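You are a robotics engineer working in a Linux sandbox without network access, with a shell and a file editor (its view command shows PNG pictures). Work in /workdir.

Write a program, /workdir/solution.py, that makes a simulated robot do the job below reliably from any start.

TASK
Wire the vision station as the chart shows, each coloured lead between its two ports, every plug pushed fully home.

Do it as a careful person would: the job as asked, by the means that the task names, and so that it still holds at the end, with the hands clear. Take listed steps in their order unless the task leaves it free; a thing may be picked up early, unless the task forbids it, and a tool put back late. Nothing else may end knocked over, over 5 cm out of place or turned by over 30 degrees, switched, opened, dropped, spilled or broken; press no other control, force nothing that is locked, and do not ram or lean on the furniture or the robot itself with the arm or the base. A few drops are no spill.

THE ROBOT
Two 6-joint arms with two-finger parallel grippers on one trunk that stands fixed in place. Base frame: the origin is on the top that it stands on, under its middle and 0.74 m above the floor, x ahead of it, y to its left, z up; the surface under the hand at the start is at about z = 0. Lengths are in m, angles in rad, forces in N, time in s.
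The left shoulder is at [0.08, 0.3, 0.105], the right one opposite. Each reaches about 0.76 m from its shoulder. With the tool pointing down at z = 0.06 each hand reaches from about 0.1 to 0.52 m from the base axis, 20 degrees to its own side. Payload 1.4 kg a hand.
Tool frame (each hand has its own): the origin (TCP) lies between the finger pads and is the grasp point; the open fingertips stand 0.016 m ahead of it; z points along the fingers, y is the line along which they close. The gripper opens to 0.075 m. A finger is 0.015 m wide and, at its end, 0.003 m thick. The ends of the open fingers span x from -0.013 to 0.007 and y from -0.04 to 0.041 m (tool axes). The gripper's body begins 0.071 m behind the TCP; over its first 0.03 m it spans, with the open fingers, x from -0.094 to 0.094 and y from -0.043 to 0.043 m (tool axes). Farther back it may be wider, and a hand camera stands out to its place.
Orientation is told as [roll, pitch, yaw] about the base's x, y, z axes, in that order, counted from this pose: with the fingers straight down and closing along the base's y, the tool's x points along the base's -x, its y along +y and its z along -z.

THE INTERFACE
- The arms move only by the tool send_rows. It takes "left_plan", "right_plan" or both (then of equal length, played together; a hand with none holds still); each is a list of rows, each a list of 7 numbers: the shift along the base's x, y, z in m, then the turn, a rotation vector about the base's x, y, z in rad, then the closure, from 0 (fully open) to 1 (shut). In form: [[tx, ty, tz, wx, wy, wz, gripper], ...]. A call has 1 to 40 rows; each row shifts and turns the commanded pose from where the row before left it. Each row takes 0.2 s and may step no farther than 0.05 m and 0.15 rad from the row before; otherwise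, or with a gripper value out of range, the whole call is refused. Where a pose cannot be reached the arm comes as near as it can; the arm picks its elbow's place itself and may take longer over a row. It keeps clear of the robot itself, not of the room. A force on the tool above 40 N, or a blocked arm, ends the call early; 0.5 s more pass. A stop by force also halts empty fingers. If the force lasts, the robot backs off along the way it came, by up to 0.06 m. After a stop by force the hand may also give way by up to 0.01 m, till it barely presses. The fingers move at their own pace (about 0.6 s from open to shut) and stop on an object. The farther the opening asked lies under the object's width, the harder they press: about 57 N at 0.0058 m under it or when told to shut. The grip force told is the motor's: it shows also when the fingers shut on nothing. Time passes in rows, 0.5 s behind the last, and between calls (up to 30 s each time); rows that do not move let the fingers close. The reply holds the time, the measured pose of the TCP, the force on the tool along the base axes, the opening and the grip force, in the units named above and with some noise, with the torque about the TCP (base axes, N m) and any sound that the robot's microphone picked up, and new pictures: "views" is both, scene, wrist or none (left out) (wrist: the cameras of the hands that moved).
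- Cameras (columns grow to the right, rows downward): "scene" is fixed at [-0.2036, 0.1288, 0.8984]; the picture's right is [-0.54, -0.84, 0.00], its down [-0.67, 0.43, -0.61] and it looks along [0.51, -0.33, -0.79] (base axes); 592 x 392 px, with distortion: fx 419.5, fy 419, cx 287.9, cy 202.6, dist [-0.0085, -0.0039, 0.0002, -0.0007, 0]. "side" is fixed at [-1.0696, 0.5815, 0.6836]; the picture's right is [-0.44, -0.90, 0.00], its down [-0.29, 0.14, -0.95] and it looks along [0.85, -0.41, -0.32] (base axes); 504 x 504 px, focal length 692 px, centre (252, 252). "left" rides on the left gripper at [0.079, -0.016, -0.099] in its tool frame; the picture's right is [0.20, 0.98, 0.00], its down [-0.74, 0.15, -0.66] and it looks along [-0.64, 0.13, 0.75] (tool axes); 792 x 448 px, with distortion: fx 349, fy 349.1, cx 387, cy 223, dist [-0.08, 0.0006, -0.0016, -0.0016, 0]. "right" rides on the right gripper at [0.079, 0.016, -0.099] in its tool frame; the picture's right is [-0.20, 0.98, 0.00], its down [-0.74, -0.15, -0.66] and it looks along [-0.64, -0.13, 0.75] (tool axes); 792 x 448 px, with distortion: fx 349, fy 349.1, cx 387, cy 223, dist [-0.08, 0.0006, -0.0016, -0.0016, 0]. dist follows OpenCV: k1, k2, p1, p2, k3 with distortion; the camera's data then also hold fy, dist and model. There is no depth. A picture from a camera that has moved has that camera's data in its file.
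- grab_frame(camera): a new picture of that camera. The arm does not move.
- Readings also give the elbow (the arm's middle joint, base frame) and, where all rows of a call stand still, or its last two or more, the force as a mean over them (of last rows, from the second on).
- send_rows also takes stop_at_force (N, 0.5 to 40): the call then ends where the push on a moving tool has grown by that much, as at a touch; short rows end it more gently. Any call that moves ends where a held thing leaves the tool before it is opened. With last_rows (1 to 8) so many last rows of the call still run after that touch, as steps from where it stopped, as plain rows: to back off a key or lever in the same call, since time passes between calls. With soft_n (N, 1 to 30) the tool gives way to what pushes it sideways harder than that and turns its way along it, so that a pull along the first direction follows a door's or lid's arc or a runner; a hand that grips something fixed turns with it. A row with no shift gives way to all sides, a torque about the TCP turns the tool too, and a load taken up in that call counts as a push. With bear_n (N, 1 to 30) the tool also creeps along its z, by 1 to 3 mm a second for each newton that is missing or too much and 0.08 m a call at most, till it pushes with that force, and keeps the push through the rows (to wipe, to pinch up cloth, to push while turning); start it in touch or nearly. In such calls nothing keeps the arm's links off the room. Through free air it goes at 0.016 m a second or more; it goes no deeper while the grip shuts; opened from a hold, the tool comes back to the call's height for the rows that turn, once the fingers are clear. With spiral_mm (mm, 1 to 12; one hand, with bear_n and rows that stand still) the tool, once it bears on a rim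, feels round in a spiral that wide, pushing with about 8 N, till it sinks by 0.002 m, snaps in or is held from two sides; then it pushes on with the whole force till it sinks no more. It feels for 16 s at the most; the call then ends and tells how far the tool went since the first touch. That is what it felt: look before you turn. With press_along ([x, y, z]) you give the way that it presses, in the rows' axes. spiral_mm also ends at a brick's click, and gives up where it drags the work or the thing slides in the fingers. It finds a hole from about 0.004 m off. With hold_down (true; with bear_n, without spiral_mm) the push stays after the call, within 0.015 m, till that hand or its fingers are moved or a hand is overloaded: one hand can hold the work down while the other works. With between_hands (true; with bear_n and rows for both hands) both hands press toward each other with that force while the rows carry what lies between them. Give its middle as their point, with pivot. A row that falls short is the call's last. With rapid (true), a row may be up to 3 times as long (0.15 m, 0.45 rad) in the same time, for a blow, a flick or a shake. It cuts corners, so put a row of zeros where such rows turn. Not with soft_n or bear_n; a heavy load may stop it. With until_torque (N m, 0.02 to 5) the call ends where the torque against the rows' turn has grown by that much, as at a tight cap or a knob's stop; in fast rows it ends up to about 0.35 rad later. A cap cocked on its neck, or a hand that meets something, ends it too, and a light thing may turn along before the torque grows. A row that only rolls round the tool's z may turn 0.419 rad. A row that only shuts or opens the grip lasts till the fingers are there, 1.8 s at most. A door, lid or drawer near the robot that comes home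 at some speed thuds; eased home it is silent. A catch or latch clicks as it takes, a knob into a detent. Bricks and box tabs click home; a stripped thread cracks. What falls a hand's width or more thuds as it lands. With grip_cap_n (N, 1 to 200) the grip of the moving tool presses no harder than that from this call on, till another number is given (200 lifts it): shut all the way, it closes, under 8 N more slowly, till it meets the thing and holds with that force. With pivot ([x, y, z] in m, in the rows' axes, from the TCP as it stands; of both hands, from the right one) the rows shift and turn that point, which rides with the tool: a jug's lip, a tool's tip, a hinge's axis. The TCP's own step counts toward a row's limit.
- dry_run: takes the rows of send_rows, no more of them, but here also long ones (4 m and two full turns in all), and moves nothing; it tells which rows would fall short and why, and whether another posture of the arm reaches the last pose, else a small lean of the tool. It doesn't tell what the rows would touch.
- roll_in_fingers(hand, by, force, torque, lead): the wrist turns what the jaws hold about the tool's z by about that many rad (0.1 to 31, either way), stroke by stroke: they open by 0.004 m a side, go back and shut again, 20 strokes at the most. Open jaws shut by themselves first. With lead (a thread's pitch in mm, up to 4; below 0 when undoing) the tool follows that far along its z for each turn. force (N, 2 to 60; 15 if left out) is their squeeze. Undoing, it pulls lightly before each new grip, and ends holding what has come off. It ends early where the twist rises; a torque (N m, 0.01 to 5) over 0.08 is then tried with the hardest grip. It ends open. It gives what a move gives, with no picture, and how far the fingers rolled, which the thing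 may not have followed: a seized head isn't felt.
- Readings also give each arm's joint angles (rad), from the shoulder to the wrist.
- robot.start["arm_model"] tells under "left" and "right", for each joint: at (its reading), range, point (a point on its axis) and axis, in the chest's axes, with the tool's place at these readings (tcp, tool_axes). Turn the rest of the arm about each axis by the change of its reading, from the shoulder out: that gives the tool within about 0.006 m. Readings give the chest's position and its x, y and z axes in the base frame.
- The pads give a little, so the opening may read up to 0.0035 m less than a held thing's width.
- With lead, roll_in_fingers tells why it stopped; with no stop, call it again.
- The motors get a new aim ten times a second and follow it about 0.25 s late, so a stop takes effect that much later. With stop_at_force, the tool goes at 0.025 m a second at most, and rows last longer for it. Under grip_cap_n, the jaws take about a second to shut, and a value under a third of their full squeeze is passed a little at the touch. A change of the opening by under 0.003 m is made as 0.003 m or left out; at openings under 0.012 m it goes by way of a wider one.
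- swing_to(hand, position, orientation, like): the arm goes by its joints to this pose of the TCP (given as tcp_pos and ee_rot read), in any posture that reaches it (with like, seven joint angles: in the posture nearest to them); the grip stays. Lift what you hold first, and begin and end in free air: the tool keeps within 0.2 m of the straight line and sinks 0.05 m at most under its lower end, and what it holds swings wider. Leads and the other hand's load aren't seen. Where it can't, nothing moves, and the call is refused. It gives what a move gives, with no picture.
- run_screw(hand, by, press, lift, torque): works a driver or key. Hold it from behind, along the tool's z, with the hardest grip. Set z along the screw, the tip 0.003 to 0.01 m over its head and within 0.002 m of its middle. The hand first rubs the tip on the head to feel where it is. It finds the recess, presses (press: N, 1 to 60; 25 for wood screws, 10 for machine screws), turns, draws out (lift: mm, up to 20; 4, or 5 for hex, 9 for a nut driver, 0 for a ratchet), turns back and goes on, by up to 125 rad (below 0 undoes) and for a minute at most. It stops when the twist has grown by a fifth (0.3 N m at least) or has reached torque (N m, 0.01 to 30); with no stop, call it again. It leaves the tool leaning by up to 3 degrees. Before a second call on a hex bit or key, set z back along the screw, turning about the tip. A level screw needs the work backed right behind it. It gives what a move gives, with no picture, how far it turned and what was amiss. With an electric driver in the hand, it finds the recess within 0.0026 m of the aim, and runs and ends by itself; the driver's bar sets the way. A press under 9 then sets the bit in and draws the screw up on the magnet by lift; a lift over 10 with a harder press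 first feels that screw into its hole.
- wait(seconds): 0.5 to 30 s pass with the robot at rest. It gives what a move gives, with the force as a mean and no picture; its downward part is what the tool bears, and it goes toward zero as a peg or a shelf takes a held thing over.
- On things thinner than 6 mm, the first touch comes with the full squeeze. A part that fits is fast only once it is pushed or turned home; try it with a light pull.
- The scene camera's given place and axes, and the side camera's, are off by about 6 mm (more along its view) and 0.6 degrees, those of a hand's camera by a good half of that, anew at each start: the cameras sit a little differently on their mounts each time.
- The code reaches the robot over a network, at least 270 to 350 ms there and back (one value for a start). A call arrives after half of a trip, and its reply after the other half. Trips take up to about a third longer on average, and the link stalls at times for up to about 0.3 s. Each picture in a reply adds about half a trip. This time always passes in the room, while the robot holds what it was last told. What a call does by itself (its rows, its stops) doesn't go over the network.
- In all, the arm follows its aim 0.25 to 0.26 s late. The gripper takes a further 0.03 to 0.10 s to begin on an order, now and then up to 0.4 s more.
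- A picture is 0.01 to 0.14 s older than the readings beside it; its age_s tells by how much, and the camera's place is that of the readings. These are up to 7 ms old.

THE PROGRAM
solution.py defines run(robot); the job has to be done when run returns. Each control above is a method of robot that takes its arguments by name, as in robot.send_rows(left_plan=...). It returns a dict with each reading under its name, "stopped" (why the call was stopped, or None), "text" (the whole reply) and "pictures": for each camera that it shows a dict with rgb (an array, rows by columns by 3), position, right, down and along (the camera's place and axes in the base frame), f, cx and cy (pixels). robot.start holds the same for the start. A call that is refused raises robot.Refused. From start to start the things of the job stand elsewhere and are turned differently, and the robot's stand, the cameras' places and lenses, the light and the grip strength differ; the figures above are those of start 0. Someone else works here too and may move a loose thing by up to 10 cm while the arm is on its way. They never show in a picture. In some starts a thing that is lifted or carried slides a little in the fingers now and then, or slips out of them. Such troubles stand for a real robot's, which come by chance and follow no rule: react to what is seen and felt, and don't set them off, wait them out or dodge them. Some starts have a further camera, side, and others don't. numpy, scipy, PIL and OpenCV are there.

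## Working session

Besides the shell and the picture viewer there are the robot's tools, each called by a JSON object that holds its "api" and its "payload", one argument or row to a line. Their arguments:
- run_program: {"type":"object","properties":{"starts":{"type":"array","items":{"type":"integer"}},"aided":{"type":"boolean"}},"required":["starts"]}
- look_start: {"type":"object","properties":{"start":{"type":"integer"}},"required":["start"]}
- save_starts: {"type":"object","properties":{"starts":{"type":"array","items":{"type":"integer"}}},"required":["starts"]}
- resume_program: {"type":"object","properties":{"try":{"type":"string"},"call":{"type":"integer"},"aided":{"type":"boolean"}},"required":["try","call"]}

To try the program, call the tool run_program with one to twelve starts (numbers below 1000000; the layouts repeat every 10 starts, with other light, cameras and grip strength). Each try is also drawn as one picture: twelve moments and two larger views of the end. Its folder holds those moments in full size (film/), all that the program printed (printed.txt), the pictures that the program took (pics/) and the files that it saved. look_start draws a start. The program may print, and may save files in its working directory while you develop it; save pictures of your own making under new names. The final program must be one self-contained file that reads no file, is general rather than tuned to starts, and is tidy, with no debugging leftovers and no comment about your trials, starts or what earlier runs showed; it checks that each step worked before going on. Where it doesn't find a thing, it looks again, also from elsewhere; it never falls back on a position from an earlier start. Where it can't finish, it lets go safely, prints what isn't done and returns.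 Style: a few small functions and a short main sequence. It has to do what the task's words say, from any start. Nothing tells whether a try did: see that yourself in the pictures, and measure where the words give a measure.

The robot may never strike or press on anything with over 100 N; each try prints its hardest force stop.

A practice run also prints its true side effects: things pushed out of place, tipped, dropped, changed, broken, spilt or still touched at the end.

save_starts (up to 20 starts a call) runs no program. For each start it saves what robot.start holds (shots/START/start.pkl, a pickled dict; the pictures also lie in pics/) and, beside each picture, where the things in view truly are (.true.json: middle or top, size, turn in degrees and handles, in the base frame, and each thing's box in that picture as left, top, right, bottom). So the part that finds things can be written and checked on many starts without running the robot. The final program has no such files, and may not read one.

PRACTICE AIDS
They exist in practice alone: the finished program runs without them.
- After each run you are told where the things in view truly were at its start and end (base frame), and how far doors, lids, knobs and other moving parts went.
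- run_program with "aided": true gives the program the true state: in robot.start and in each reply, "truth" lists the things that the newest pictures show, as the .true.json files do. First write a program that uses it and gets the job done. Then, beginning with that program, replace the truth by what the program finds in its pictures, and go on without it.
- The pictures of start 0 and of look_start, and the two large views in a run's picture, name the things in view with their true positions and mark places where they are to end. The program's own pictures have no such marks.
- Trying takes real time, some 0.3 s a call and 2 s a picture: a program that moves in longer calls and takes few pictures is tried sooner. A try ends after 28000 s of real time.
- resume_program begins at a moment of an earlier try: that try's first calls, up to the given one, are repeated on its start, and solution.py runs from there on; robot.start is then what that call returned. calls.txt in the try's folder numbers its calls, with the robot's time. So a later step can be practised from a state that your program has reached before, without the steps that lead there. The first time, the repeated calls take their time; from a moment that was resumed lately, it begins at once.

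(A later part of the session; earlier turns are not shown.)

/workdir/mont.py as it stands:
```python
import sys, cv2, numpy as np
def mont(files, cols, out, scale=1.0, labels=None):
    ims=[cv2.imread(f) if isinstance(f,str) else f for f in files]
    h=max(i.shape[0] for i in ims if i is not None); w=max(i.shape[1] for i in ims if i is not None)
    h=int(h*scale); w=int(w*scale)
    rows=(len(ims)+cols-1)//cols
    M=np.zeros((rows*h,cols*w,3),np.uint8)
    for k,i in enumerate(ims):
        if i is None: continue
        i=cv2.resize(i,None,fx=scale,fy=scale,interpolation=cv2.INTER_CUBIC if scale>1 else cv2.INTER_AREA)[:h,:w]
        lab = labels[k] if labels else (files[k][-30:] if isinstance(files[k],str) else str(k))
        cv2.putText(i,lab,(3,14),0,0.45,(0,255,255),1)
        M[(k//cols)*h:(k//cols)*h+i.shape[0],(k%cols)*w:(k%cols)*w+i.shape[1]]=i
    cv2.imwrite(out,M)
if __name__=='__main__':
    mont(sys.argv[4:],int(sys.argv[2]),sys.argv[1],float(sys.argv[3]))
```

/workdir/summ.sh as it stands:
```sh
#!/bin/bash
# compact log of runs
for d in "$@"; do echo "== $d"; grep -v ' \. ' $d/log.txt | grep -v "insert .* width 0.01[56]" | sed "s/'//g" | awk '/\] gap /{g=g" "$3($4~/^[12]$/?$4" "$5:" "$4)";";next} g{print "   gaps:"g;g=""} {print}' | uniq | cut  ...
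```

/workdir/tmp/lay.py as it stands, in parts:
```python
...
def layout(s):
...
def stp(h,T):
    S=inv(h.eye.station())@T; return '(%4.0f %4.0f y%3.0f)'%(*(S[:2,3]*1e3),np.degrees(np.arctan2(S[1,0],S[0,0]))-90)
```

```bash
cd /workdir && sed -n 420,800p core.py
```

```text
        spots, pixels, n = [], [], int(reach / TEXEL)
        for spot, template in self.marks:
            ny, nx = np.array(template.shape) // 2
            grid = self.front_pixels(view, spot, nx + n, ny + n)
            fineness = np.ptp(grid[:, nx + n], axis=0).max() / len(grid)
            if fineness < 0.2 or not view.holds(grid[n:-n, n:-n]).all():
                continue
            if fineness < 0.6:
                template = cv2.GaussianBlur(template, (0, 0), 0.45 / fineness)
            offset, score = best_match(sample(view.grey, grid), template)
            if score > 0.85:
                spots.append(spot)
                pixels.append(view.project(self.on_front(spot + np.r_[offset * TEXEL, 0], self.x)))
        return np.array(spots), np.array(pixels)

    def sees_mouth(self, view, port):
        return any(tuple(spot) == (PORTS[port][0], 0, 0) for spot in self.find_marks(view, 0.003)[0])

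    def find_fingers(self, view):
        """Places the camera on the hand by the tips of the open fingers."""
        pixels, scores = zip(*map(find_fingertip, [view] * 2, TIP_PIXELS, TIP_SHAPES))
        if min(scores) < 0.9:
            return False
        self.x, self.P = robust_fit(
            lambda x: (view.project(FINGERTIPS, self.mount(x)) - pixels).ravel() / 0.6, self.x, self.P)
        view.T = self.camera(self.x)
        return True

    def find_station(self, view):
        found = find_port_row(view)
        if found is None:
            return False
        before = self.x.copy(), self.P
        self.x[:3], xs, pixels = found
        spots = np.c_[xs, np.zeros((len(xs), 2))]
        self.x, self.P = robust_fit(self.mark_residual(view, spots, pixels, 2.0), self.x, self.P)
        self.marks = [(np.array([x, 0, 0]), spot_template(*MOUTHS[kind], kind == "round"))
                      for x, kind in PORTS.values()]
        self.marks.append((np.r_[LED, 0], spot_template(0.005, 0.005, True)))
        view.T = self.camera(self.x)
        self.match(view)
        if self.seen < 6:
            (self.x, self.P), self.marks = before, []
        return self.seen >= 6

    def learn_print(self, view, spots):
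        """Keeps patches of the labels as marks, for when plugs hide the ports."""
        for spot in spots:
            grid = self.front_pixels(view, np.r_[spot, 1], 20, 15)
            if view.holds(grid).all() and (grid[..., 1] < 175 - 0.17 * (grid[..., 0] - 288)).all():
                self.marks.append((np.r_[spot, 1], sample(view.grey, grid)))


# ---------------------------------------------------------------- plugs
# Plug frame: origin in the middle of the body's front face, x along the nose, z up.

def plug_corners():
    """The chamfered body's 24 corners, then two rings of 16 for the boot."""
    half, ring = np.array([0.0299, 0.0173, 0.016]) / 2, np.arange(16) * np.pi / 8
    body = [np.multiply(signs, half - 0.003 * (1 - axis)) - (half[0], 0, 0)
            for signs in itertools.product((-1, 1), repeat=3) for axis in np.eye(3)]
    return np.vstack([body] + [np.c_[np.full(16, x), r * np.cos(ring), r * np.sin(ring)]
                               for x, r in ((-0.0299, 0.0054), (-0.042, 0.0034))])


PLUG = plug_corners()
MIDDLE = np.array([-0.015, 0, 0])
# How far a plug's shift and turn may differ from the guess: on the bench, in the fingers, in a port.
LYING = (0.01, 0.01, 0.002, 0.1, 0.08, 0.3)
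HELD = (0.003, 0.001, 0.003, 0.012, 0.14, 0.012)
SEATED = (0.004, 0.0005, 0.0005, 0.1, 0.015, 0.01)


def colour_map(view, colour):
    middle, spread = HUES[colour]
    return (np.clip((spread - np.abs((view.hue - middle + 180) % 360 - 180)) / 4 + 0.5, 0, 1)
            * np.clip((view.saturation - 0.25) / 0.2, 0, 1))


def plug_outline(view, T):
    """Points of the plug on its outline in the picture, and the outward normals there."""
    pixels = view.project(apply(T, PLUG)).astype(np.float32)
    hulls = [cv2.convexHull(pixels[a:b], returnPoints=False).ravel() + a for a, b in ((0, 24), (24, 56))]
    points, normals = [], []
    for hull, other in zip(hulls, hulls[::-1]):
        for i, j in zip(hull, np.roll(hull, -1)):
            edge = pixels[j] - pixels[i]
            length = np.linalg.norm(edge)
            n = min(int(length / 1.5 + 0.5), 40) * (min(i, j) < 40)
            for t in (np.arange(n) + 0.5) / max(n, 1):
                if cv2.pointPolygonTest(pixels[other], tuple(map(float, pixels[i] + t * edge)), True) < -1.5:
                    points.append(PLUG[i] + t * (PLUG[j] - PLUG[i]))
                    normals.append((edge[1] / length, -edge[0] / length))
    return np.reshape(points, (-1, 3)), np.reshape(normals, (-1, 2))


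def find_edges(view, colours, pixels, normals, reach):
    """Where the colour ends along each normal, to a fraction of a pixel."""
    along = np.arange(-reach - 3, reach + 3.1, 0.5)
    sums = sample(colours, pixels[:, None] + along[:, None] * normals[:, None]).cumsum(1)
    drop, along = (2 * sums[:, 6:-6] - sums[:, :-12] - sums[:, 12:]) / 6, along[6:-6] + 0.25
    best = (drop - 0.02 * np.abs(along)).argmax(1)
    edges = pixels + along[best, None] * normals
    across = np.arange(-2.5, 2.6, 0.5)
    for _ in range(3):
        rgb = sample(view.rgb, edges[:, None] + across[:, None] * normals[:, None])
        rgb -= 0.8 * rgb.mean(2, keepdims=True)
        rgb -= rgb[:, -2:].mean(1, keepdims=True)
        inner = rgb[:, :2].mean(1, keepdims=True)
        share = np.clip((rgb * inner).sum(2) / ((inner ** 2).sum(2) + 1), 0, 1)
        edges += (share.sum(1, keepdims=True) - len(across) / 2) / 2 * normals
    return edges, (drop[np.arange(len(best)), best] > 0.5) & view.holds(edges)


def fit_plug(view, colours, guess, spread, reaches=(8, 5, 3, 2), start=None, held=False):
    """Plug pose that fits its outline, and the share of the outline that agrees."""
    def placed(x):
        return guess @ pose(MIDDLE + x[:3], x[3:]) @ pose(-MIDDLE)

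    def misses(x):
        return ((view.project(apply(placed(x), points[found])) - edges[found]) * normals[found]).sum(1)

    x = np.zeros(6) if start is None else np.array(start, float)
    for reach in reaches:
        points, normals = plug_outline(view, placed(x))
        if held:
            clear = (np.abs(points[:, 1]) < 0.006) | (points[:, 0] < -0.0265)
            points, normals = points[clear], normals[clear]
        if len(points) < 12:
            return guess, 0.0
        edges, found = find_edges(view, colours, view.project(apply(placed(x), points)), normals, reach)
        if found.sum() < 10:
            return guess, 0.0
        x, _ = robust_fit(lambda x: misses(x) / 0.4, np.zeros(6), np.diag(np.square(spread)), 2, x)
    return placed(x), np.sum(np.abs(misses(x)) < 0.8) / len(points)


def silhouette(view, T, corner=(0, 0), shape=None):
    mask = np.zeros(view.grey.shape if shape is None else shape, np.uint8)
    pixels = ((view.project(apply(T, PLUG)) - corner) * 16).astype(np.int32)
    for part in (pixels[:24], pixels[24:]):
        cv2.fillConvexPoly(mask, cv2.convexHull(part), 1, shift=4)
    return mask


def overlap(view, colours, T, middle, size):
    """How well the plug at this pose covers the colour in a window of the picture."""
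    corner = np.maximum(np.subtract(middle, size), 0).astype(int)
    window = colours[corner[1]:corner[1] + 2 * size, corner[0]:corner[0] + 2 * size]
    mask = silhouette(view, T, corner, window.shape)
    return (mask * window).sum() / (np.maximum(mask, window).sum() + 1)


def lying_plugs(view, colours):
    """Poses of the plugs that the colour map shows on the bench."""
    thickness = cv2.distanceTransform((colours > 0.5).astype(np.uint8), cv2.DIST_L2, 5)
    thickness = cv2.GaussianBlur(thickness, (0, 0), 2)
    rows, columns = np.nonzero((thickness == cv2.dilate(thickness, np.ones((15, 15)))) & (thickness > 2.5))
    plugs = []
    for pixel in zip(columns, rows):
        (place,), (depth,) = view.on_level(pixel, 0.008)
        scale = view.K[0, 0] / depth
        if not 0.004 < thickness[pixel[::-1]] / scale < 0.016:
            continue
        guesses = [pose(place, (0, 0, yaw)) @ pose(-MIDDLE) for yaw in np.arange(24) * np.pi / 12]
        guesses.sort(key=lambda T: -overlap(view, colours, T, pixel, int(0.035 * scale)))
        guesses = [guesses[0], next(T for T in guesses if T[:3, 0] @ guesses[0][:3, 0] < -0.5)]
        T, quality = max((fit_plug(view, colours, T, LYING) for T in guesses), key=lambda fit: fit[1])
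        if quality > 0.55 and all(distance(T, other) > 0.02 for other in plugs):
            plugs.append(T)
    return plugs


def levelled(plug):
    """The plug's pose without the roll and pitch that the fit gave it."""
    x, y, z = apply(plug, MIDDLE)
    return pose((x, y, np.clip(z, 0.006, 0.016)), (0, 0, np.arctan2(plug[1, 0], plug[0, 0]))) @ pose(-MIDDLE)


def squared(held):
    """A plug's pose in the tool frame as the flat pads make it: in the middle and parallel to them."""
    x, _, z = apply(held, MIDDLE)
    pitch = np.arctan2(-held[2, 0], held[0, 0])
    return pose((x, 0, z), (0, pitch, 0)) @ pose(-MIDDLE, (np.pi * (held[1, 1] < 0), 0, 0))


def cable_points(view, colours):
    """Points along the middle of the cable that the colour map shows on the bench."""
    thickness = cv2.distanceTransform((colours > 0.5).astype(np.uint8), cv2.DIST_L2, 5)
    rows, columns = np.nonzero((thickness >= 1.9) & (thickness > cv2.dilate(thickness, np.ones((3, 3))) - 0.5))
    if not len(rows):
        return np.zeros((0, 3))
    points, depth = view.on_level(np.c_[columns, rows], 0.003)
    return points[thickness[rows, columns] * depth / view.K[0, 0] < 0.005]


# ---------------------------------------------------------------- the hand

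class Hand:
    """Moves the true tool, as the tracker knows it, clear of the room."""

    def __init__(self, robot):
        self.arm = Arm(robot)
        self.eye = Tracker(self.arm)
        self.seated, self.tried, self.held = set(), [], None
        self.loose, self.rolls = np.zeros((0, 3)), dict.fromkeys(PORTS, 0.0)

    def open_ports(self, colour):
        return [port for port in CHART[colour] if port not in self.seated]

    def before_station(self, x, y, z, tilt, yaw=0.0):
        return self.eye.station() @ hand_pose((x, y, z), np.pi / 2 + yaw, tilt)

    def socket(self, port, gap=0.0):
        """Pose of a plug that stands this far out of the port."""
        return (self.eye.station() @ pose((PORTS[port][0], -gap, PORT_Z), (0, 0, np.pi / 2))
                @ pose(turn=(self.rolls[port], 0, 0)))

    def boxes(self):
        return BOXES + [(PORTS[port][0] - 0.009, PORTS[port][0] + 0.009, -0.05, 0, 0.05)
                        for port in self.seated]

    def clearance(self, T, width, held=None):
        """Least distance from the room of the hand at pose T, and of the plug that it holds."""
        finger = FINGER + (0, width / 2, 0, 0)
        balls = np.vstack([GRIPPER, finger, finger * (1, -1, 1, 1)])
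        if held is not None:
            balls = np.vstack([balls, np.c_[apply(held, [(0.006, 0, 0), (-0.01, 0, 0)]), (0.006, 0.01)]])
        points = apply(T, balls[:, :3])[:, None]
        x, y, z = np.moveaxis(apply(inv(self.eye.station()), points), -1, 0)
        x0, x1, y0, y1, top = np.transpose(self.boxes())
        beside = np.hypot(x - np.clip(x, x0, x1), y - np.clip(y, y0, y1))
        posts = np.vstack([POSTS] + [(x, y, 0.012, 0.016) for x, y, _ in self.loose])
        around = np.maximum(np.linalg.norm(points[..., :2] - posts[:, :2], axis=2) - posts[:, 2], 0)
        gaps = np.hypot(np.hstack([beside, around]), np.maximum(z - np.r_[top, posts[:, 3]], 0))
        return (gaps - balls[:, 3:]).min()

    def posture(self, T):
        """True joint angles for the pose; None where it is out of reach."""
        q, miss = self.arm.ik(T, self.arm.q0)
        return q if miss < 0.001 else None

    def room_at(self, T, width):
        room = self.clearance(T, width)
        return room if room < 0 or self.posture(T) is not None else -1

    def as_read(self, q):
        return q - self.eye.joint_error(q - self.eye.x[9:15])

    def line(self, start, end, pace):
        """Joint angles from start to end that keep the TCP on a straight line."""
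        a, b = self.arm.fk(start)[:3, 3], self.arm.fk(end)[:3, 3]
        n = 1 + int(max(np.linalg.norm(b - a), np.abs(end - start).max() / 5) / pace)
        path = []
        for t in np.arange(1, n + 1) / n:
            T = self.arm.fk(start + t * (end - start))
            T[:3, 3] = a + t * (b - a)
            path.append(self.arm.ik(T, start + t * (end - start))[0])
        return path

    def move(self, target, pace=0.01, free=True):
        """Goes straight to a pose that is near, or known to have a clear way."""
        q = self.arm.q + self.eye.joint_error(self.arm.q)
        path = self.line(q, self.arm.ik(target, q)[0], pace)
        self.arm.follow([self.as_read(q) for q in path], free)

    def settle(self, target):
        for _ in range(3):
            self.move(target, 0.006)
            if distance(self.eye.tool(), target) < 0.0025:
                break

    def detours(self, goal):
        """Ways to the goal: straight, or drawn back from the station and lifted."""
        yield [goal]
        station = self.eye.station()
        for lift, back in ((0.08, 0.2), (0.08, -0.06), (0.08, -0.09), (0.13, 0.2), (0.13, -0.08), (0.17, -0.1)):
            ends = [inv(station) @ T for T in (self.eye.tool(), goal)]
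            for T in ends:
                T[1:3, 3] = min(T[1, 3], back), max(T[2, 3], lift)
            first, second = (station @ T for T in ends)
            middle = self.before_station(np.clip(np.mean(ends, 0)[0, 3], -0.15, 0.2), -0.08, lift, 0.4)
            yield from ([first, goal], [second, goal], [first, second, goal], [first, middle, goal], [middle, goal])

    def routes(self, goal):
        """Joint angles of the ways to the goal that are clear of the room."""
        width = max(self.arm.width, 0.075 * (1 - self.arm.grip))
        needed = min(0.006, *(self.clearance(T, width, self.held) - 0.002 for T in (self.eye.tool(), goal)))
        for way in self.detours(goal) if self.room_at(goal, width) > 0 else ():
            postures = [self.arm.q + self.eye.joint_error(self.arm.q), *map(self.posture, way)]
            if any(q is None for q in postures):
                continue
            path = [q for ends in zip(postures, postures[1:]) for q in self.line(*ends, 0.025)]
            if all(self.clearance(self.arm.fk(q), width, self.held) > needed for q in path):
                yield [self.as_read(q) for q in path]

    def go(self, goal, onward=None):
        """Goes to the pose by a clear way; False where there is none, or none onward from there."""
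        beyond = [] if onward is None else [self.as_read(self.arm.ik(onward, self.arm.q0)[0])]
        for path in itertools.islice(self.routes(goal), 3):
            if self.arm.can_follow(path + beyond):
                self.arm.follow(path)
                return True
        return False

    def bench(self, view):
        """Mask of the picture without the station and the room around the bench."""
        rows, columns = np.mgrid[:view.grey.shape[0]:4, :view.grey.shape[1]:4]
        ends = view.on_level(np.c_[columns.ravel(), rows.ravel()], 0.0)[0]
        shown = (np.linalg.norm(ends[:, :2] - POSTS[3, :2], axis=1) < 0.8) & (ends[:, 0] > -0.15) & (ends[:, 1] > -0.7)
        origin, ends = (apply(inv(self.eye.station()), p) for p in (view.T[:3, 3], ends))
        for x0, x1, y0, y1, top in self.boxes():
            bottom = 0.032 if y0 < 0 else -0.01
            near, far = np.sort((np.array([[[x0, y0, bottom]], [[x1, y1, top]]]) - origin) / (ends - origin), axis=0)
            shown &= near.max(1) > np.minimum(far.min(1), 1)
        shown = cv2.erode(shown.reshape(rows.shape).astype(np.uint8), np.ones((2, 2)))
        return cv2.resize(shown, view.grey.shape[::-1], interpolation=cv2.INTER_NEAREST)

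    def colours(self, view, colour):
        """Colour map without the amber sensor, whose hue lies just under that of the yellow lead."""
        corners = [(PORTS["SENSOR"][0] + x, 0, z) for x in (-0.034, 0.034) for z in (0, 0.08)]
        front = np.zeros(view.grey.shape, np.uint8)
        pixels = view.project(apply(self.eye.station(), corners)).astype(np.int32)
        cv2.fillConvexPoly(front, cv2.convexHull(pixels), 1)
        amber = view.hue[(front > 0) & (view.saturation > 0.4) & (np.abs(view.hue - 43) < 17)]
        if colour != "yellow" or len(amber) < 2000:
            return colour_map(view, colour)
        above = np.clip((view.hue - np.percentile(amber, 35) - 3) / 2 + 0.5, 0, 1)
        return colour_map(view, colour) * np.where(front, above, 1)


# ---------------------------------------------------------------- finding

def survey(hand):
    """Finds the station, and learns its print and the arm's errors from several sides."""
    eye = hand.eye
    fingers = False
    for place, yaw, tilt in (((0.28, -0.32, 0.14), 0.0, 0.1), ((0.26, -0.22, 0.22), 0.8, 0.65),
                             ((0.22, -0.18, 0.22), 0.8, 0.65), ((0.30, -0.25, 0.22), 0.8, 0.65)):
        hand.move(hand_pose(place, yaw, tilt), 0.025)
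        view = eye.look()
        fingers = fingers or eye.find_fingers(view)
        if fingers and (eye.marks or tilt > 0.5 and eye.find_station(view)):
            break
    else:
        raise Trouble("the station was not found")
    for x, y, z, tilt, yaw in ((0.12, -0.14, 0.15, 0.35, -0.4), (-0.08, -0.1, 0.15, 0.3, 0.4)):
        hand.move(hand.before_station(x, y, z, tilt, yaw), 0.025)
        eye.look()
    for x in (-0.17, 0.0, 0.17):
        hand.move(hand.before_station(x, -0.07, 0.15, 0.85), 0.025)
        eye.learn_print(eye.look(), [s for s in PRINT_SPOTS if abs(s[0] - x * 1.15) < 0.098])
    return True


# Where the hand stands to search the bench (x, y, z, tilt, yaw), by the x that it then looks at.
LOOKOUTS = [(-0.42, (-0.3, -0.04, 0.13, 0.3, 0.3)), (-0.26, (-0.18, -0.09, 0.14, 0.1, 0.4)),
            (-0.09, (-0.08, -0.13, 0.13, -0.1, 0.0)), (0.1, (0.1, -0.14, 0.13, -0.1, 0.0)),
            (0.3, (0.24, -0.13, 0.12, 0.2, -0.5)), (0.44, (0.3, -0.1, 0.13, 0.5, -0.6)),
            (-0.6, (-0.08, -0.13, 0.13, 0.0, 1.3)), (0.6, (0.1, -0.2, 0.13, 0.0, -1.3))]


def search(hand, colour):
    """Looks over the bench for the lead's plugs and its cable, and notes the other leads' plugs."""
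    hand.arm.set_width(SHUT)
    ports = hand.open_ports(colour)
    expected = 1.3 * np.mean([PORTS[port][0] for port in ports])
    plugs, cable = {other: [] for other in CHART if hand.open_ports(other)}, np.zeros((0, 3))
    for k, (_, lookout) in enumerate(sorted(LOOKOUTS, key=lambda entry: abs(entry[0] - expected))):
        if hand.go(hand.before_station(*lookout)):
            view = hand.eye.look()
            bench = hand.bench(view)
            cable = np.vstack([cable, cable_points(view, bench * colour_map(view, colour))])
            for other, found in plugs.items():
                found += [levelled(T) for T in lying_plugs(view, bench * colour_map(view, other))
                          if all(distance(T, known) > 0.035 for known in found)]
        if len(plugs[colour]) >= (len(ports) if k < 3 else 1):
            break
    own = plugs.pop(colour)
    hand.loose = np.reshape([apply(T, [(-0.008, 0, 0), (-0.024, 0, 0)]) for T in sum(plugs.values(), [])], (-1, 3))
    return own, cable
```

```bash
cd /workdir && sed -n 800,1189p core.py
```

```text
    return own, cable


def find_again(hand, colour, plug):
    """The pose of a lying plug, as seen from just above it."""
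    view = hand.eye.look()
    colours = hand.bench(view) * colour_map(view, colour)
    guesses = [plug] + [levelled(T) for T in lying_plugs(view, colours)
                        if distance(T, plug) < 0.02 and T[:3, 0] @ plug[:3, 0] > 0.93]
    T, quality = max((fit_plug(view, colours, guess, LYING) for guess in guesses), key=lambda fit: fit[1])
    return levelled(T) if quality > 0.45 else None


def see_held(hand, colour):
    """Measures how the plug sits in the fingers."""
    view = hand.eye.look()
    if hand.arm.width < 0.012:
        raise Trouble("the plug slipped out")
    tool, colours = hand.eye.tool(), hand.colours(view, colour)
    guess = tool @ squared(hand.held)
    T, quality = fit_plug(view, colours, guess, HELD, held=True)
    if quality < 0.75:
        starts = [(dx, 0, dz, 0, turn, 0) for dx in (-0.004, 0.004) for dz in (-0.004, 0.004) for turn in (-0.25, 0.25)]
        T, quality = max([(T, quality)] + [fit_plug(view, colours, guess, HELD, start=start, held=True)
                                           for start in starts], key=lambda fit: fit[1])
    if quality > 0.62:
        hand.held = inv(tool) @ T
    return quality > 0.62


def gap_at(hand, colour, port):
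    """How far the plug is seen to stand out of its port: inf where that is empty, None if neither shows."""
    hand.arm.set_width(0.05)
    gaps = []
    for aside, yaw in ((0, 0), (-0.04, -0.8), (0.04, 0.8)):
        if min(gaps, default=1) > HOME and hand.go(hand.before_station(PORTS[port][0] + aside, -0.055, 0.11, 0.35, yaw)):
            view = hand.eye.look()
            colours = hand.colours(view, colour)
            T, quality = max((fit_plug(view, colours, hand.socket(port, gap), SEATED) for gap in (0, 0.006)),
                             key=lambda fit: fit[1])
            if quality > 0.6:
                gaps.append(-(inv(hand.socket(port)) @ T)[0, 3])
            elif hand.eye.sees_mouth(view, port):
                return np.inf
    return min(gaps, default=None)


# ---------------------------------------------------------------- handling

SHUT, OPENING, HOVER, TILT, STANDOFF, HOME = 0.002, 0.032, 0.055, 0.65, 0.005, 0.003


def grasp(tilt, back=0.022, turn=0.0):
    """Tool pose in the plug's frame; without a turn the hand leans back over the cable."""
    return hand_pose((-back, 0, 0.01), turn, tilt)


def room_to_pick(hand, T):
    return min(hand.room_at(T, OPENING), hand.room_at(raised(T, HOVER), OPENING))


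def room_to_insert(hand, port, hold):
    gaps = 0, NOSES[PORTS[port][1]] + STANDOFF
    return min(hand.room_at(hand.socket(port, gap) @ hold, 0.022) for gap in gaps)


def grips_for(hand, port):
    """Cost, tilt and place of the grasps with which a plug can be pushed into the port."""
    for tilt, back in itertools.product(np.arange(0.35, 0.81, 0.05), (0.022, 0.026)):
        room = room_to_insert(hand, port, grasp(tilt, back))
        if room > 0.0015:
            yield 0.1 * abs(tilt - TILT) + 3 * back + 15 * max(0.007 - room, 0), tilt, back


def choose_roll(hand, port):
    """Rolls the seat of a round plug where the hand has more room so."""
    costs = {}
    for hand.rolls[port] in (0, 0.25, -0.25, 0.5, -0.5):
        costs[hand.rolls[port]] = min(grips_for(hand, port), default=[1])[0] + 0.05 * abs(hand.rolls[port])
    hand.rolls[port] = min(costs, key=costs.get)


def tries_at(hand, T):
    return sum(distance(T, other) < 0.025 for other in hand.tried)


def part_cables(hand, target):
    """Lowers the shut fingers to just over the target and opens them, which pushes hanging cables aside."""
    hand.settle(raised(target, 0.022))
    hand.arm.set_width(OPENING, rows=3)


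def close_on(hand, target, thinnest=0.013, thickest=0.0185):
    hand.move(raised(target, 0.01), 0.005)
    hand.move(target, 0.004, free=False)
    if hand.eye.tool()[2, 3] > target[2, 3] + 0.011:
        raise Trouble("something is in the way")
    hand.arm.set_width(0, rows=5)
    if not thinnest < hand.arm.width < thickest:
        raise Trouble("the fingers did not close on it")


def release(hand, width=OPENING):
    hand.arm.set_width(width, rows=3)
    hand.held = None
    hand.move(raised(hand.eye.tool(), HOVER))


def pick(hand, colour, plug, hold):
    """From above the plug: finds it again, takes it and lifts it."""
    hand.tried.append(plug @ hold)
    plug = find_again(hand, colour, plug)
    if plug is None:
        raise Trouble("the plug is no longer where it was")
    part_cables(hand, plug @ hold)
    closer = find_again(hand, colour, plug)
    hand.tried[-1] = target = (plug if closer is None else closer) @ hold
    close_on(hand, target)
    hand.held = squared(inv(hold))
    hand.move(raised(target, HOVER))


def lay_down(hand, T):
    if hand.go(raised(T, HOVER)):
        hand.move(raised(T, 0.002), free=False)
    release(hand)


def plug_place(hand, port):
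    """Where the held plug stands, seen from its seat: inward, sideways, up."""
    return (inv(hand.socket(port)) @ hand.eye.tool() @ hand.held)[:3, 3]


def aim(hand, colour, port):
    """Brings the nose up against the port's mouth."""
    nose = NOSES[PORTS[port][1]]
    for gap in (STANDOFF, 0.004, 0.003):
        hand.move(hand.socket(port, nose + gap) @ inv(hand.held), 0.005)
        see_held(hand, colour)
        if room_to_insert(hand, port, inv(hand.held)) < -0.001:
            raise Trouble("the plug has slid in the fingers")
        if gap < STANDOFF and np.hypot(*plug_place(hand, port)[1:]) < 0.001:
            break
    hand.move(hand.socket(port, nose - 0.003) @ inv(hand.held), 0.003, free=False)


def bear(hand, port, force):
    """Leans on the held plug with a force (inward, sideways, up); False if the arm calls a stop."""
    arm = hand.arm
    target = hand.socket(port, -plug_place(hand, port)[0] - 0.0005 * min(force[0], 4))
    q = hand.as_read(arm.ik(target @ inv(hand.held), arm.q)[0])
    command = arm.lean(q, apply(target, (0.008, 0, 0)), target[:3, :3] @ force)
    with contextlib.suppress(Trouble):
        arm.send([(arm.command + command) / 2, command])
        return True
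    return False


def push(hand, colour, port):
    """Steers the nose off the rim under a light touch, then pushes ever harder till the plug is home."""
    force, hand.arm.heard = np.array([2.0, 0, 0]), ""
    for _ in range(24):
        bearing = bear(hand, port, force)
        see_held(hand, colour)
        depth, *miss = plug_place(hand, port)
        off = np.hypot(*np.divide(miss, (0.001, 0.0006)))
        home = "snap" in hand.arm.heard or force[0] >= 20 and depth > -0.0007
        if home or not bearing or force[0] > 31 or off > 8:
            break
        entered = depth > 0.0025 - NOSES[PORTS[port][1]]
        if off < 1 or off < 2.5 and (entered or np.hypot(*force[1:]) > 4):
            last_shove = np.abs(hand.arm.command - hand.arm.q).max() > 0.44
            force = force * (1, 0.5, 0.5) + (7 if last_shove else 3, 0, 0)
        else:
            force = np.r_[min(force[0] + 1, 4), force[1:] - 0.7 * np.divide(miss, np.hypot(*miss))]
    bear(hand, port, np.zeros(3))
    see_held(hand, colour)
    depth, *miss = plug_place(hand, port)
    return np.hypot(*miss) < 0.003 and depth > (-0.004 if home else -0.002)


def insert(hand, colour, port):
    """Carries the held plug to its port, pushes it home and lets go."""
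    see_held(hand, colour)
    for aside in (0, -0.05, 0.05):
        stage = hand.socket(port, 0.03) @ pose((0, aside, 0.03))
        if hand.go(stage @ inv(hand.held)) and see_held(hand, colour):
            break
    standoff = NOSES[PORTS[port][1]] + STANDOFF
    if not hand.go(hand.socket(port, standoff) @ inv(hand.held)):
        raise Trouble("there is no way to the port")
    for _ in range(3):
        aim(hand, colour, port)
        if push(hand, colour, port):
            hand.seated.add(port)
            hand.tried.clear()
            release(hand, 0.026)
            return
    hand.move(hand.socket(port, standoff) @ inv(hand.held))
    raise Trouble("the plug does not go in")


def press_again(hand, colour, port, gap):
    """Takes hold of a plug that stands out of its port and pushes it home."""
    hand.arm.set_width(SHUT)
    for _, tilt, back in sorted(grips_for(hand, port))[:3]:
        T = hand.socket(port, gap) @ grasp(tilt, back)
        if hand.go(raised(T, HOVER), T):
            hand.eye.look()
            part_cables(hand, T)
            hand.eye.look()
            close_on(hand, hand.socket(port, gap) @ grasp(tilt, back))
            hand.held = inv(grasp(tilt, back))
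            hand.tried.clear()
            see_held(hand, colour)
            if push(hand, colour, port):
                hand.seated.add(port)
            return release(hand, 0.026)


# ---------------------------------------------------------------- the job

def port_for(plug, cable, ports):
    """Of the open ports, the one that leaves the lead untwisted."""
    cable_on_left = len(cable) and apply(inv(plug), cable)[:, 1].mean() > 0
    return ports[-1 if cable_on_left else 0]


def covers_a_plug(hand, port):
    """Whether a plug in this port would hang over one that still lies on the bench."""
    x, y, _ = apply(inv(hand.eye.station()), hand.loose).T
    return np.any((np.abs(x - PORTS[port][0]) < 0.042) & (y > -0.06))


def under_a_lead(hand, T):
    x, y, _ = apply(inv(hand.eye.station()), T[:3, 3])
    return y > -0.16 and any(PORTS[left][0] - 0.03 < x < PORTS[right][0] + 0.03
                             for left, right in CHART.values() if {left, right} <= hand.seated)


def connect(hand, colour, ends):
    """Plugs in one end, if any lies so that it can be taken straight to its port."""
    options = []
    for plug, port in ends:
        x, y, _ = apply(inv(hand.eye.station()), plug[:3, 3])
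        for (cost, tilt, back), turn in itertools.product(grips_for(hand, port), (0, 0.3, -0.3)):
            hold = grasp(tilt, back, turn)
            room, tries = room_to_pick(hand, plug @ hold), tries_at(hand, plug @ hold)
            cost += 15 * max(0.006 - room, 0) + 0.15 * abs(turn) + 0.1 * tries + abs(x) / 2 - min(y, 0)
            if room > 0.0015 and tries < 2:
                options.append((cost, plug, port, hold))
    for _, plug, port, hold in sorted(options, key=lambda option: option[0])[:10]:
        if hand.go(raised(plug @ hold, HOVER), plug @ hold):
            pick(hand, colour, plug, hold)
            insert(hand, colour, port)
            return True
    return False


def rests(hand, colour, plug, port):
    """Places before the lead's ports, best first, from which the plug can be taken straight to its port."""
    _, tilt, back = min(grips_for(hand, port), default=(0, TILT, 0.022))
    places = [hand.eye.station() @ pose((x, y, 0.009), (0, 0, np.pi / 2 + yaw))
              for x in np.linspace(*(PORTS[end][0] for end in CHART[colour]), 5)
              for y in (-0.04, -0.08, -0.12) for yaw in np.linspace(-1.5, 1.5, 7)]
    return sorted((T for T in places if distance(T, plug) > 0.04 and room_to_pick(hand, T @ grasp(tilt, back)) > 0.006),
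                  key=lambda T: distance(T, plug) - 0.05 * T[:3, 0] @ (plug + hand.socket(port))[:3, 0]
                  + 0.15 * under_a_lead(hand, T))


def bring_plug(hand, colour, ends):
    """Moves a plug that lies awkwardly to a better place, with any grasp."""
    for (plug, port), turn in itertools.product(ends, (0, np.pi)):
        holds = [grasp(tilt, 0.01 if turn else 0.022, turn) for tilt in (0.3, 0.6, 0.1, 0.9, -0.2)]
        holds = [hold for hold in holds if tries_at(hand, plug @ hold) < 3 and room_to_pick(hand, plug @ hold) > 0.002]
        places = rests(hand, colour, plug, port) if holds else []
        for hold in holds:
            rest = next((T for T in places if room_to_pick(hand, T @ hold) > 0.006), None)
            if rest is not None and hand.go(raised(plug @ hold, HOVER), plug @ hold):
                pick(hand, colour, plug, hold)
                lay_down(hand, rest @ hold)
                return True
    return False


def tow_strokes(hand, colour, plugs, cable):
    """Tool poses that grip the cable and draw it a little toward the open bench before its ports."""
    outer = max((PORTS[port][0] for port in CHART[colour]), key=abs)
    goal = apply(hand.eye.station(), (0.8 * outer, -0.2, 0.003))
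    fixed = [hand.socket(port) for port in CHART[colour] if port in hand.seated]
    for point in sorted(cable[::12], key=lambda point: np.linalg.norm(point - goal)):
        around = cable[np.linalg.norm(cable - point, axis=1) < 0.012]
        if len(around) < 8 or any(distance(T @ pose(MIDDLE), pose(point)) < 0.045 for T in plugs):
            continue
        along = np.linalg.svd(around - around.mean(0))[2][0]
        stroke = pose(0.08 * (goal - point) / (np.linalg.norm(goal - point) + 1e-6))
        for turn, tilt in itertools.product(np.add.outer((0, 0.6, -0.6), (0, np.pi)).ravel(), (0.3, 0.6)):
            start = hand_pose((*around.mean(0)[:2], 0.016), np.arctan2(along[1], along[0]) + turn, tilt)
            slack = all(0.15 < distance(start, T) > distance(stroke @ start, T) - 0.03 for T in fixed)
            if slack and not tries_at(hand, start) and all(room_to_pick(hand, T) > 0.006 for T in (start, stroke @ start)):
                yield start, stroke @ start
                break


def tow(hand, colour, plugs, cable):
    """Draws a lead whose plugs cannot be taken out into the open by its cable."""
    for start, end in itertools.islice(tow_strokes(hand, colour, plugs, cable), 12):
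        if hand.go(raised(start, HOVER), raised(end, 0.012)):
            hand.tried.append(start)
            part_cables(hand, start)
            close_on(hand, start, 0.001, 0.008)
            for T in (start, end):
                hand.move(raised(T, 0.012))
            release(hand)
            return True
    return False


def advance(hand, colour, patient):
    """Does the next thing for this lead, and tells if there was any; if patient, it covers no other plug."""
    plugs, cable = search(hand, colour)
    ports = hand.open_ports(colour)
    ready = [port for port in ports if not (patient and covers_a_plug(hand, port))]
    ends = [(plug, port) for plug in plugs if (port := port_for(plug, cable, ports)) in ready]
    if not ready or plugs and not ends:
        return False
    return connect(hand, colour, ends) or bring_plug(hand, colour, ends) or tow(hand, colour, plugs, cable)


def check(hand, colour, port):
    """Looks whether the port holds its plug, and presses one that may not be home."""
    gap = gap_at(hand, colour, port)
    if gap is None:
        gap = HOME if port in hand.seated else np.inf
    hand.seated.discard(port)
    if gap < HOME:
        hand.seated.add(port)
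    elif gap < 0.015:
        press_again(hand, colour, port, gap)


def attempt(step, hand, *arguments):
    """Runs a step; where that fails, lays a held plug back, frees the hand and returns None."""
    failures = Trouble, hand.arm.robot.Refused
    try:
        return step(hand, *arguments)
    except failures as trouble:
        print(f"{step.__name__} {' '.join(map(str, arguments[:1]))}: {trouble}")
    with contextlib.suppress(*failures):
        if hand.held is not None and hand.arm.width > 0.012 and hand.tried:
            hand.move(raised(hand.eye.tool(), 0.025))
            return lay_down(hand, hand.tried[-1])
    with contextlib.suppress(*failures):
        release(hand, max(0.026, hand.arm.width))


def wire(hand, colour, patient):
    for _ in range(8):
        outcome = hand.open_ports(colour) and attempt(advance, hand, colour, patient)
        if outcome is None:
            for port in hand.open_ports(colour):
                attempt(check, hand, colour, port)
        elif not outcome:
            return


def park(hand):
    hand.arm.set_width(OPENING)
    hand.go(hand.before_station(0, -0.12, 0.15, 0.3))


def run(robot):
    hand = Hand(robot)
    ends = sorted(((colour, port) for colour in CHART for port in CHART[colour]), key=lambda end: PORTS[end[1]])
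    if attempt(survey, hand):
        for _, port in ends:
            if PORTS[port][1] == "round":
                choose_roll(hand, port)
        for colour in CHART:
            wire(hand, colour, patient=True)
        for _ in range(3):
            for colour in CHART:
                wire(hand, colour, patient=False)
            for colour, port in ends:
                attempt(check, hand, colour, port)
            if len(hand.seated) == len(ends):
                break
        attempt(park, hand)
    undone = [f"{colour} lead to {port}" for colour, port in ends if port not in hand.seated]
    print("Not done: " + ", ".join(undone) if undone else "All four leads are plugged in.")
```

```bash
cd /workdir && cat tmp/lay.py; ls tmp | head -50; ls runs | tail -8; ./summ.sh runs/018_start1 | head -70
```

```text
import sys; sys.path.insert(0,'/workdir')
from an import *
import json,glob,pickle
ST={0:(0.401,-0.133),1:(0.401,-0.132),4:(0.333,-0.066),2:(.4242,-.1276),3:(.3853,-.1269),5:(.3342,-.0578),6:(.3483,-.0594),7:(.4249,-.1274),8:(.3899,-.1339),9:(.4066,-.133)}
def layout(s):
    class R: start=pickle.load(open(f'/workdir/shots/{s}/start.pkl','rb'))
    h=Hand(R); h.eye.x[:3]=ST[s][0]+0.003*(s>1),ST[s][1]+0.002*(s>1),-np.pi/4
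    seen={}
    for f in glob.glob(f'/workdir/shots/{s}/pics/*.true.json')+glob.glob(f'/workdir/shots/{s+10}/pics/*.true.json'):
        for t in json.load(open(f))['things']:
            n=t['name'].split()
            if n[-1]=='plug': seen[tuple(np.round(t['centre'],2))]=n[0],pose(t['centre'],(0,0,np.radians(t['yaw']+90)))@pose((0.0165,0,0))
    return h,{c:sorted([T for k,T in seen.values() if k==c],key=lambda T:(inv(h.eye.station())@T)[0,3]) for c in CHART}
def stp(h,T):
    S=inv(h.eye.station())@T; return '(%4.0f %4.0f y%3.0f)'%(*(S[:2,3]*1e3),np.degrees(np.arctan2(S[1,0],S[0,0]))-90)
a.png
a1.py
a10.py
a11.py
a12.py
a13.py
a14.py
a15.py
a16.py
a17.py
a18.py
a19.py
a2.py
a20.py
a21.py
a3.py
a4.py
a5.py
a6.py
a7.py
a8.py
a9.py
b.png
ba0.pkl
core_017.py
core_v1.py
insp_2.pkl
insp_3.pkl
lay.py
m.png
maps.py
o1.txt
o2.txt
pics.py
snap.py
017_start1
017_start2
017_start3
017_start4
018_start1
018_start4
018_start5
018_start9
== runs/018_start1
[17] search green [CAMERA, LAN] (-180 -90 6 y13) (-19 -57 6 y10) 333 others 3
[19]  pick (-19 -57 6 y10) tilt 0.65 back 22 turn -0.0
[54]   PUSH LAN True aimed (-10.3 1.2 -0.8) end (0.9 -0.0 -0.2) steps 8 light 2 Fmax 23 snap
[59] search green [CAMERA] (-181 -89 6 y24) 150 others 1
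[61]  pick (-181 -89 6 y24) tilt 0.65 back 22 turn -0.0
[100]   PUSH CAMERA True aimed (-12.7 -1.0 -2.6) end (0.3 0.2 0.2) steps 9 light 5 Fmax 16 snap
[111] search blue [USB, BEACON] (-29 -159 6 y39) (124 -63 6 y27) 649 others 1
[113]  pick (124 -63 6 y27) tilt 0.75 back 22 turn -0.0
[148]   PUSH BEACON True aimed (-9.2 -0.3 -0.6) end (-1.3 -0.2 0.3) steps 7 light 2 Fmax 16 snap
[153] search blue [USB] (-34 -157 6 y61) 336 others 1
[155]  pick (-34 -157 6 y61) tilt 0.65 back 22 turn -0.0
[196]   PUSH USB True aimed (-9.5 -0.2 -2.6) end (1.0 -0.5 0.2) steps 11 light 6 Fmax 22 snap
[210] search red [LIGHT, OUT 2] (-435 -23 6 y33) 914 others 1
[212]  pick (-435 -23 6 y33) tilt 0.48 back 26 turn 0.3
[247]   PUSH LIGHT True aimed (-7.2 -0.7 -0.6) end (1.5 -0.2 -0.1) steps 7 light 3 Fmax 17 snap
[258] search red [OUT 2] (-266 -29 6 y-149) 810 others 1
[258]  > bring_plug
[258]  > tow
[270] search yellow [IN 1, SENSOR] (439 115 6 y9) 837 others 0
[270]  > bring_plug
[270]  > tow
[275]   cable grip (327 -22 16 y-78)
[278] !! advance yellow: the fingers did not close on it
   gaps: IN1 inf; SENSOR inf;
[298] search yellow [IN 1, SENSOR] (443 128 6 y10) 838 others 0
[298]  > bring_plug
[298]  > tow
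[304]   cable grip (353 -29 16 y-60)
[307] !! advance yellow: the fingers did not close on it
   gaps: IN1 inf; SENSOR inf;
[327] search yellow [IN 1, SENSOR] (442 139 6 y8) 792 others 0
[327]  > bring_plug
[327]  > tow
[336] search red [OUT 2] (-266 -29 6 y-149) 832 others 1
[336]  > bring_plug
[336]  > tow
[348] search yellow [IN 1, SENSOR] (442 139 6 y7) 795 others 0
[348]  > bring_plug
[348]  > tow
   gaps: LIGHT -0.5; CAMERA 0.9; OUT2 inf; LAN -0.4; USB 0.1; IN1 inf; BEACON 0.2; SENSOR inf;
[381] search red [OUT 2] (-281 -3 6 y30) 798 others 1
[381]  > bring_plug
[381]  > tow
[393] search yellow [IN 1, SENSOR] (442 139 6 y7) 795 others 0
[393]  > bring_plug
[393]  > tow
   gaps: LIGHT -0.4; CAMERA 0.9; OUT2 inf; LAN -0.9; USB -0.2; IN1 inf; BEACON 0.5; SENSOR inf;
[426] search red [OUT 2] (-265 -29 7 y-149) 773 others 1
[426]  > bring_plug
[426]  > tow
[438] search yellow [IN 1, SENSOR] (442 138 6 y7) 803 others 0
[438]  > bring_plug
[438]  > tow
   gaps: LIGHT -0.6; CAMERA 1.1; OUT2 inf; LAN -0.5; USB -0.2; IN1 inf; BEACON 0.9; SENSOR inf;
[464] !! Not done: red lead to OUT 2, yellow lead to IN 1, yellow lead to SENSOR
```

```bash
cd /workdir/tmp && cat maps.py; cat > l1.py <<'E'
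from lay import *
for s in range(10):
    h,pl=layout(s)
    print(s,' | '.join(c[0]+' '+' '.join(stp(h,T) for T in pl[c]) for c in CHART))
E
python l1.py; cat pics.py
```

```text
import sys; sys.path.insert(0,'/workdir')
from an import *
import json,glob
ST={0:(0.401,-0.133,-0.788),1:(0.401,-0.132,-0.785),4:(0.336,-0.064,-0.785),2:(.4242,-.1276,-.7777),3:(.3853,-.1269,-.7756),5:(.3342,-.0578,-.7761),6:(.3483,-.0594,-.7793),7:(.4249,-.1274,-.7836),8:(.3899,-.1339,-.7943),9:(.4066,-.133,-.7908)}
COL=dict(red=(0,0,255),green=(0,160,0),blue=(255,0,0),yellow=(0,190,220))
ims=[]
for s in range(10):
    S=pose((ST[s][0]+0.003,ST[s][1]+0.002,0),(0,0,-np.pi/4)); im=np.full((380,760,3),255,np.uint8)
    def px(p,st=False):
        q=np.array(p,float) if st else apply(inv(S),list(p[:2])+[0]); return (int(380+q[0]*620),int(130-q[1]*620))
    for a,b in ((-.265,-.207),(-.189,-.131),(-.109,.109),(.131,.189),(.207,.265)): cv2.rectangle(im,px((a,0),1),px((b,0.07),1),(90,90,90),-1)
    for c,r in (((0,0),.045),((.06,-.3),.05),((.06,.3),.05)): cv2.circle(im,px(c),int(r*620),(0,0,0),2)
    for r in (.46,.58,.63): cv2.circle(im,px((.06,-.3)),int(r*620),(200,200,200),1)
    cv2.circle(im,px((.4,.3)),25,(200,0,200),1)
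    seen=set()
    for f in glob.glob(f'shots/{s}/pics/*.true.json')+glob.glob(f'shots/{s+10}/pics/*.true.json'):
        for t in json.load(open(f))['things']:
            k=(t['name'],tuple(t['centre']))
            if k in seen: continue
            seen.add(k); n=t['name'].split(); c=np.array(t['centre'])
            if n[-1]=='plug':
                a=np.radians(t['yaw']+90); d=np.array([np.cos(a),np.sin(a),0])
                cv2.line(im,px(c-d*.02),px(c+d*.018),COL[n[0]],9); cv2.line(im,px(c),px(c+d*.028),(0,0,0),1)
            elif n[-1]=='lead': cv2.polylines(im,[np.array([px(p) for p in t['corners']])],False,COL[n[0]],1)
            else:
                a=np.radians(t['yaw']); R=np.array([[np.cos(a),np.sin(a)],[-np.sin(a),np.cos(a)]])
                cv2.polylines(im,[np.array([px(c[:2]+np.array(g)*np.array(t['size'][:2])/2@R) for g in ((1,1),(1,-1),(-1,-1),(-1,1))])],True,(120,120,120),1)
    ims.append(im)
mont(ims,2,'tmp/m.png')
0 g (-168   -8 y-36) ( -38 -100 y-36) | b (  47  -70 y 23) ( 195   -8 y 23) | r (-371   60 y-30) (-233  -22 y-30) | y ( 281 -108 y 23) ( 428  -46 y 23)
1 g (-175  -82 y 11) ( -18  -51 y 11) | b ( -18 -133 y 28) ( 124  -58 y 28) | r (-427  -16 y 32) (-292   69 y 32) | y ( 280   78 y 15) ( 435  120 y 15)
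2 g (-184 -128 y 12) ( -27  -93 y 12) | b (  43  -86 y 16) ( 196  -41 y 16) | r (-461   46 y 18) (-309   96 y 18) | y ( 271  -75 y-27) ( 414 -146 y-27)
3 g (-185 -114 y 21) ( -35  -58 y 21) | b (  54  -27 y-28) ( 195 -102 y-28) | r (-358  -36 y  9) (-200  -10 y  9) | y ( 258   -5 y-14) ( 413  -44 y-14)
4 g (-163  -25 y-17) ( -10  -70 y-16) | b ( -74  -31 y-15) (  81  -71 y-15) | r (-444  -28 y 10) (-286   -0 y 10) | y ( 249  -76 y-10) ( 407 -102 y-10)
5 g (-210  -52 y  1) ( -54  -41 y  2) | b (  51  -79 y  5) ( 210  -64 y  5) | r (-282  -13 y -6) (-123  -29 y -5) | y ( 302   39 y 23) ( 449  103 y 23)
6 g (-215 -106 y  9) ( -54  -97 y  9) | b (-119  -90 y  5) (  41  -78 y  3) | r (-469  -70 y 12) (-313  -37 y 12) | y ( 255  -38 y -2) ( 414  -43 y -2)
7 g (-174 -110 y -5) ( -13 -120 y -6) | b ( -31  -47 y-11) ( 126  -77 y-11) | r (-393   25 y-20) (-242  -29 y-20) | y ( 284  -31 y 13) ( 440    5 y 13)
8 g (-178  -82 y 13) ( -22  -46 y 13) | b (  28  -49 y -7) ( 187  -68 y -7) | r (-423   70 y 24) (-276  134 y 23) | y ( 299  -32 y-30) ( 438 -112 y-30)
9 g (-192  -78 y 11) ( -35  -46 y 11) | b (  48  -52 y-16) ( 201  -97 y-16) | r (-295  -32 y  8) (-136  -10 y  8) | y ( 190 -208 y 27) ( 333 -136 y 27)
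import sys,pickle,cv2,numpy as np
sys.path.insert(0,'/workdir')
from mont import mont
d=sys.argv[1]; cols=int(sys.argv[2]); sc=float(sys.argv[3]); calls=list(map(int,sys.argv[4:]))
L=pickle.load(open(d+'/rec.pkl','rb'))['log']
ims=[];labs=[]
for c in calls:
    k=c-1
    while k<len(L)-1 and not L[k][2]['pictures']: k+=1
    p=list(L[k][2]['pictures'].values())[0]
    ims.append(np.ascontiguousarray(cv2.imdecode(p['rgb'],1)[::-1,::-1,::-1])); labs.append(str(k+1))
mont(ims,cols,'/workdir/tmp/m.png',sc,labs)
```

```bash
cd /workdir && python tmp/maps.py
```

```text
(no output)
```

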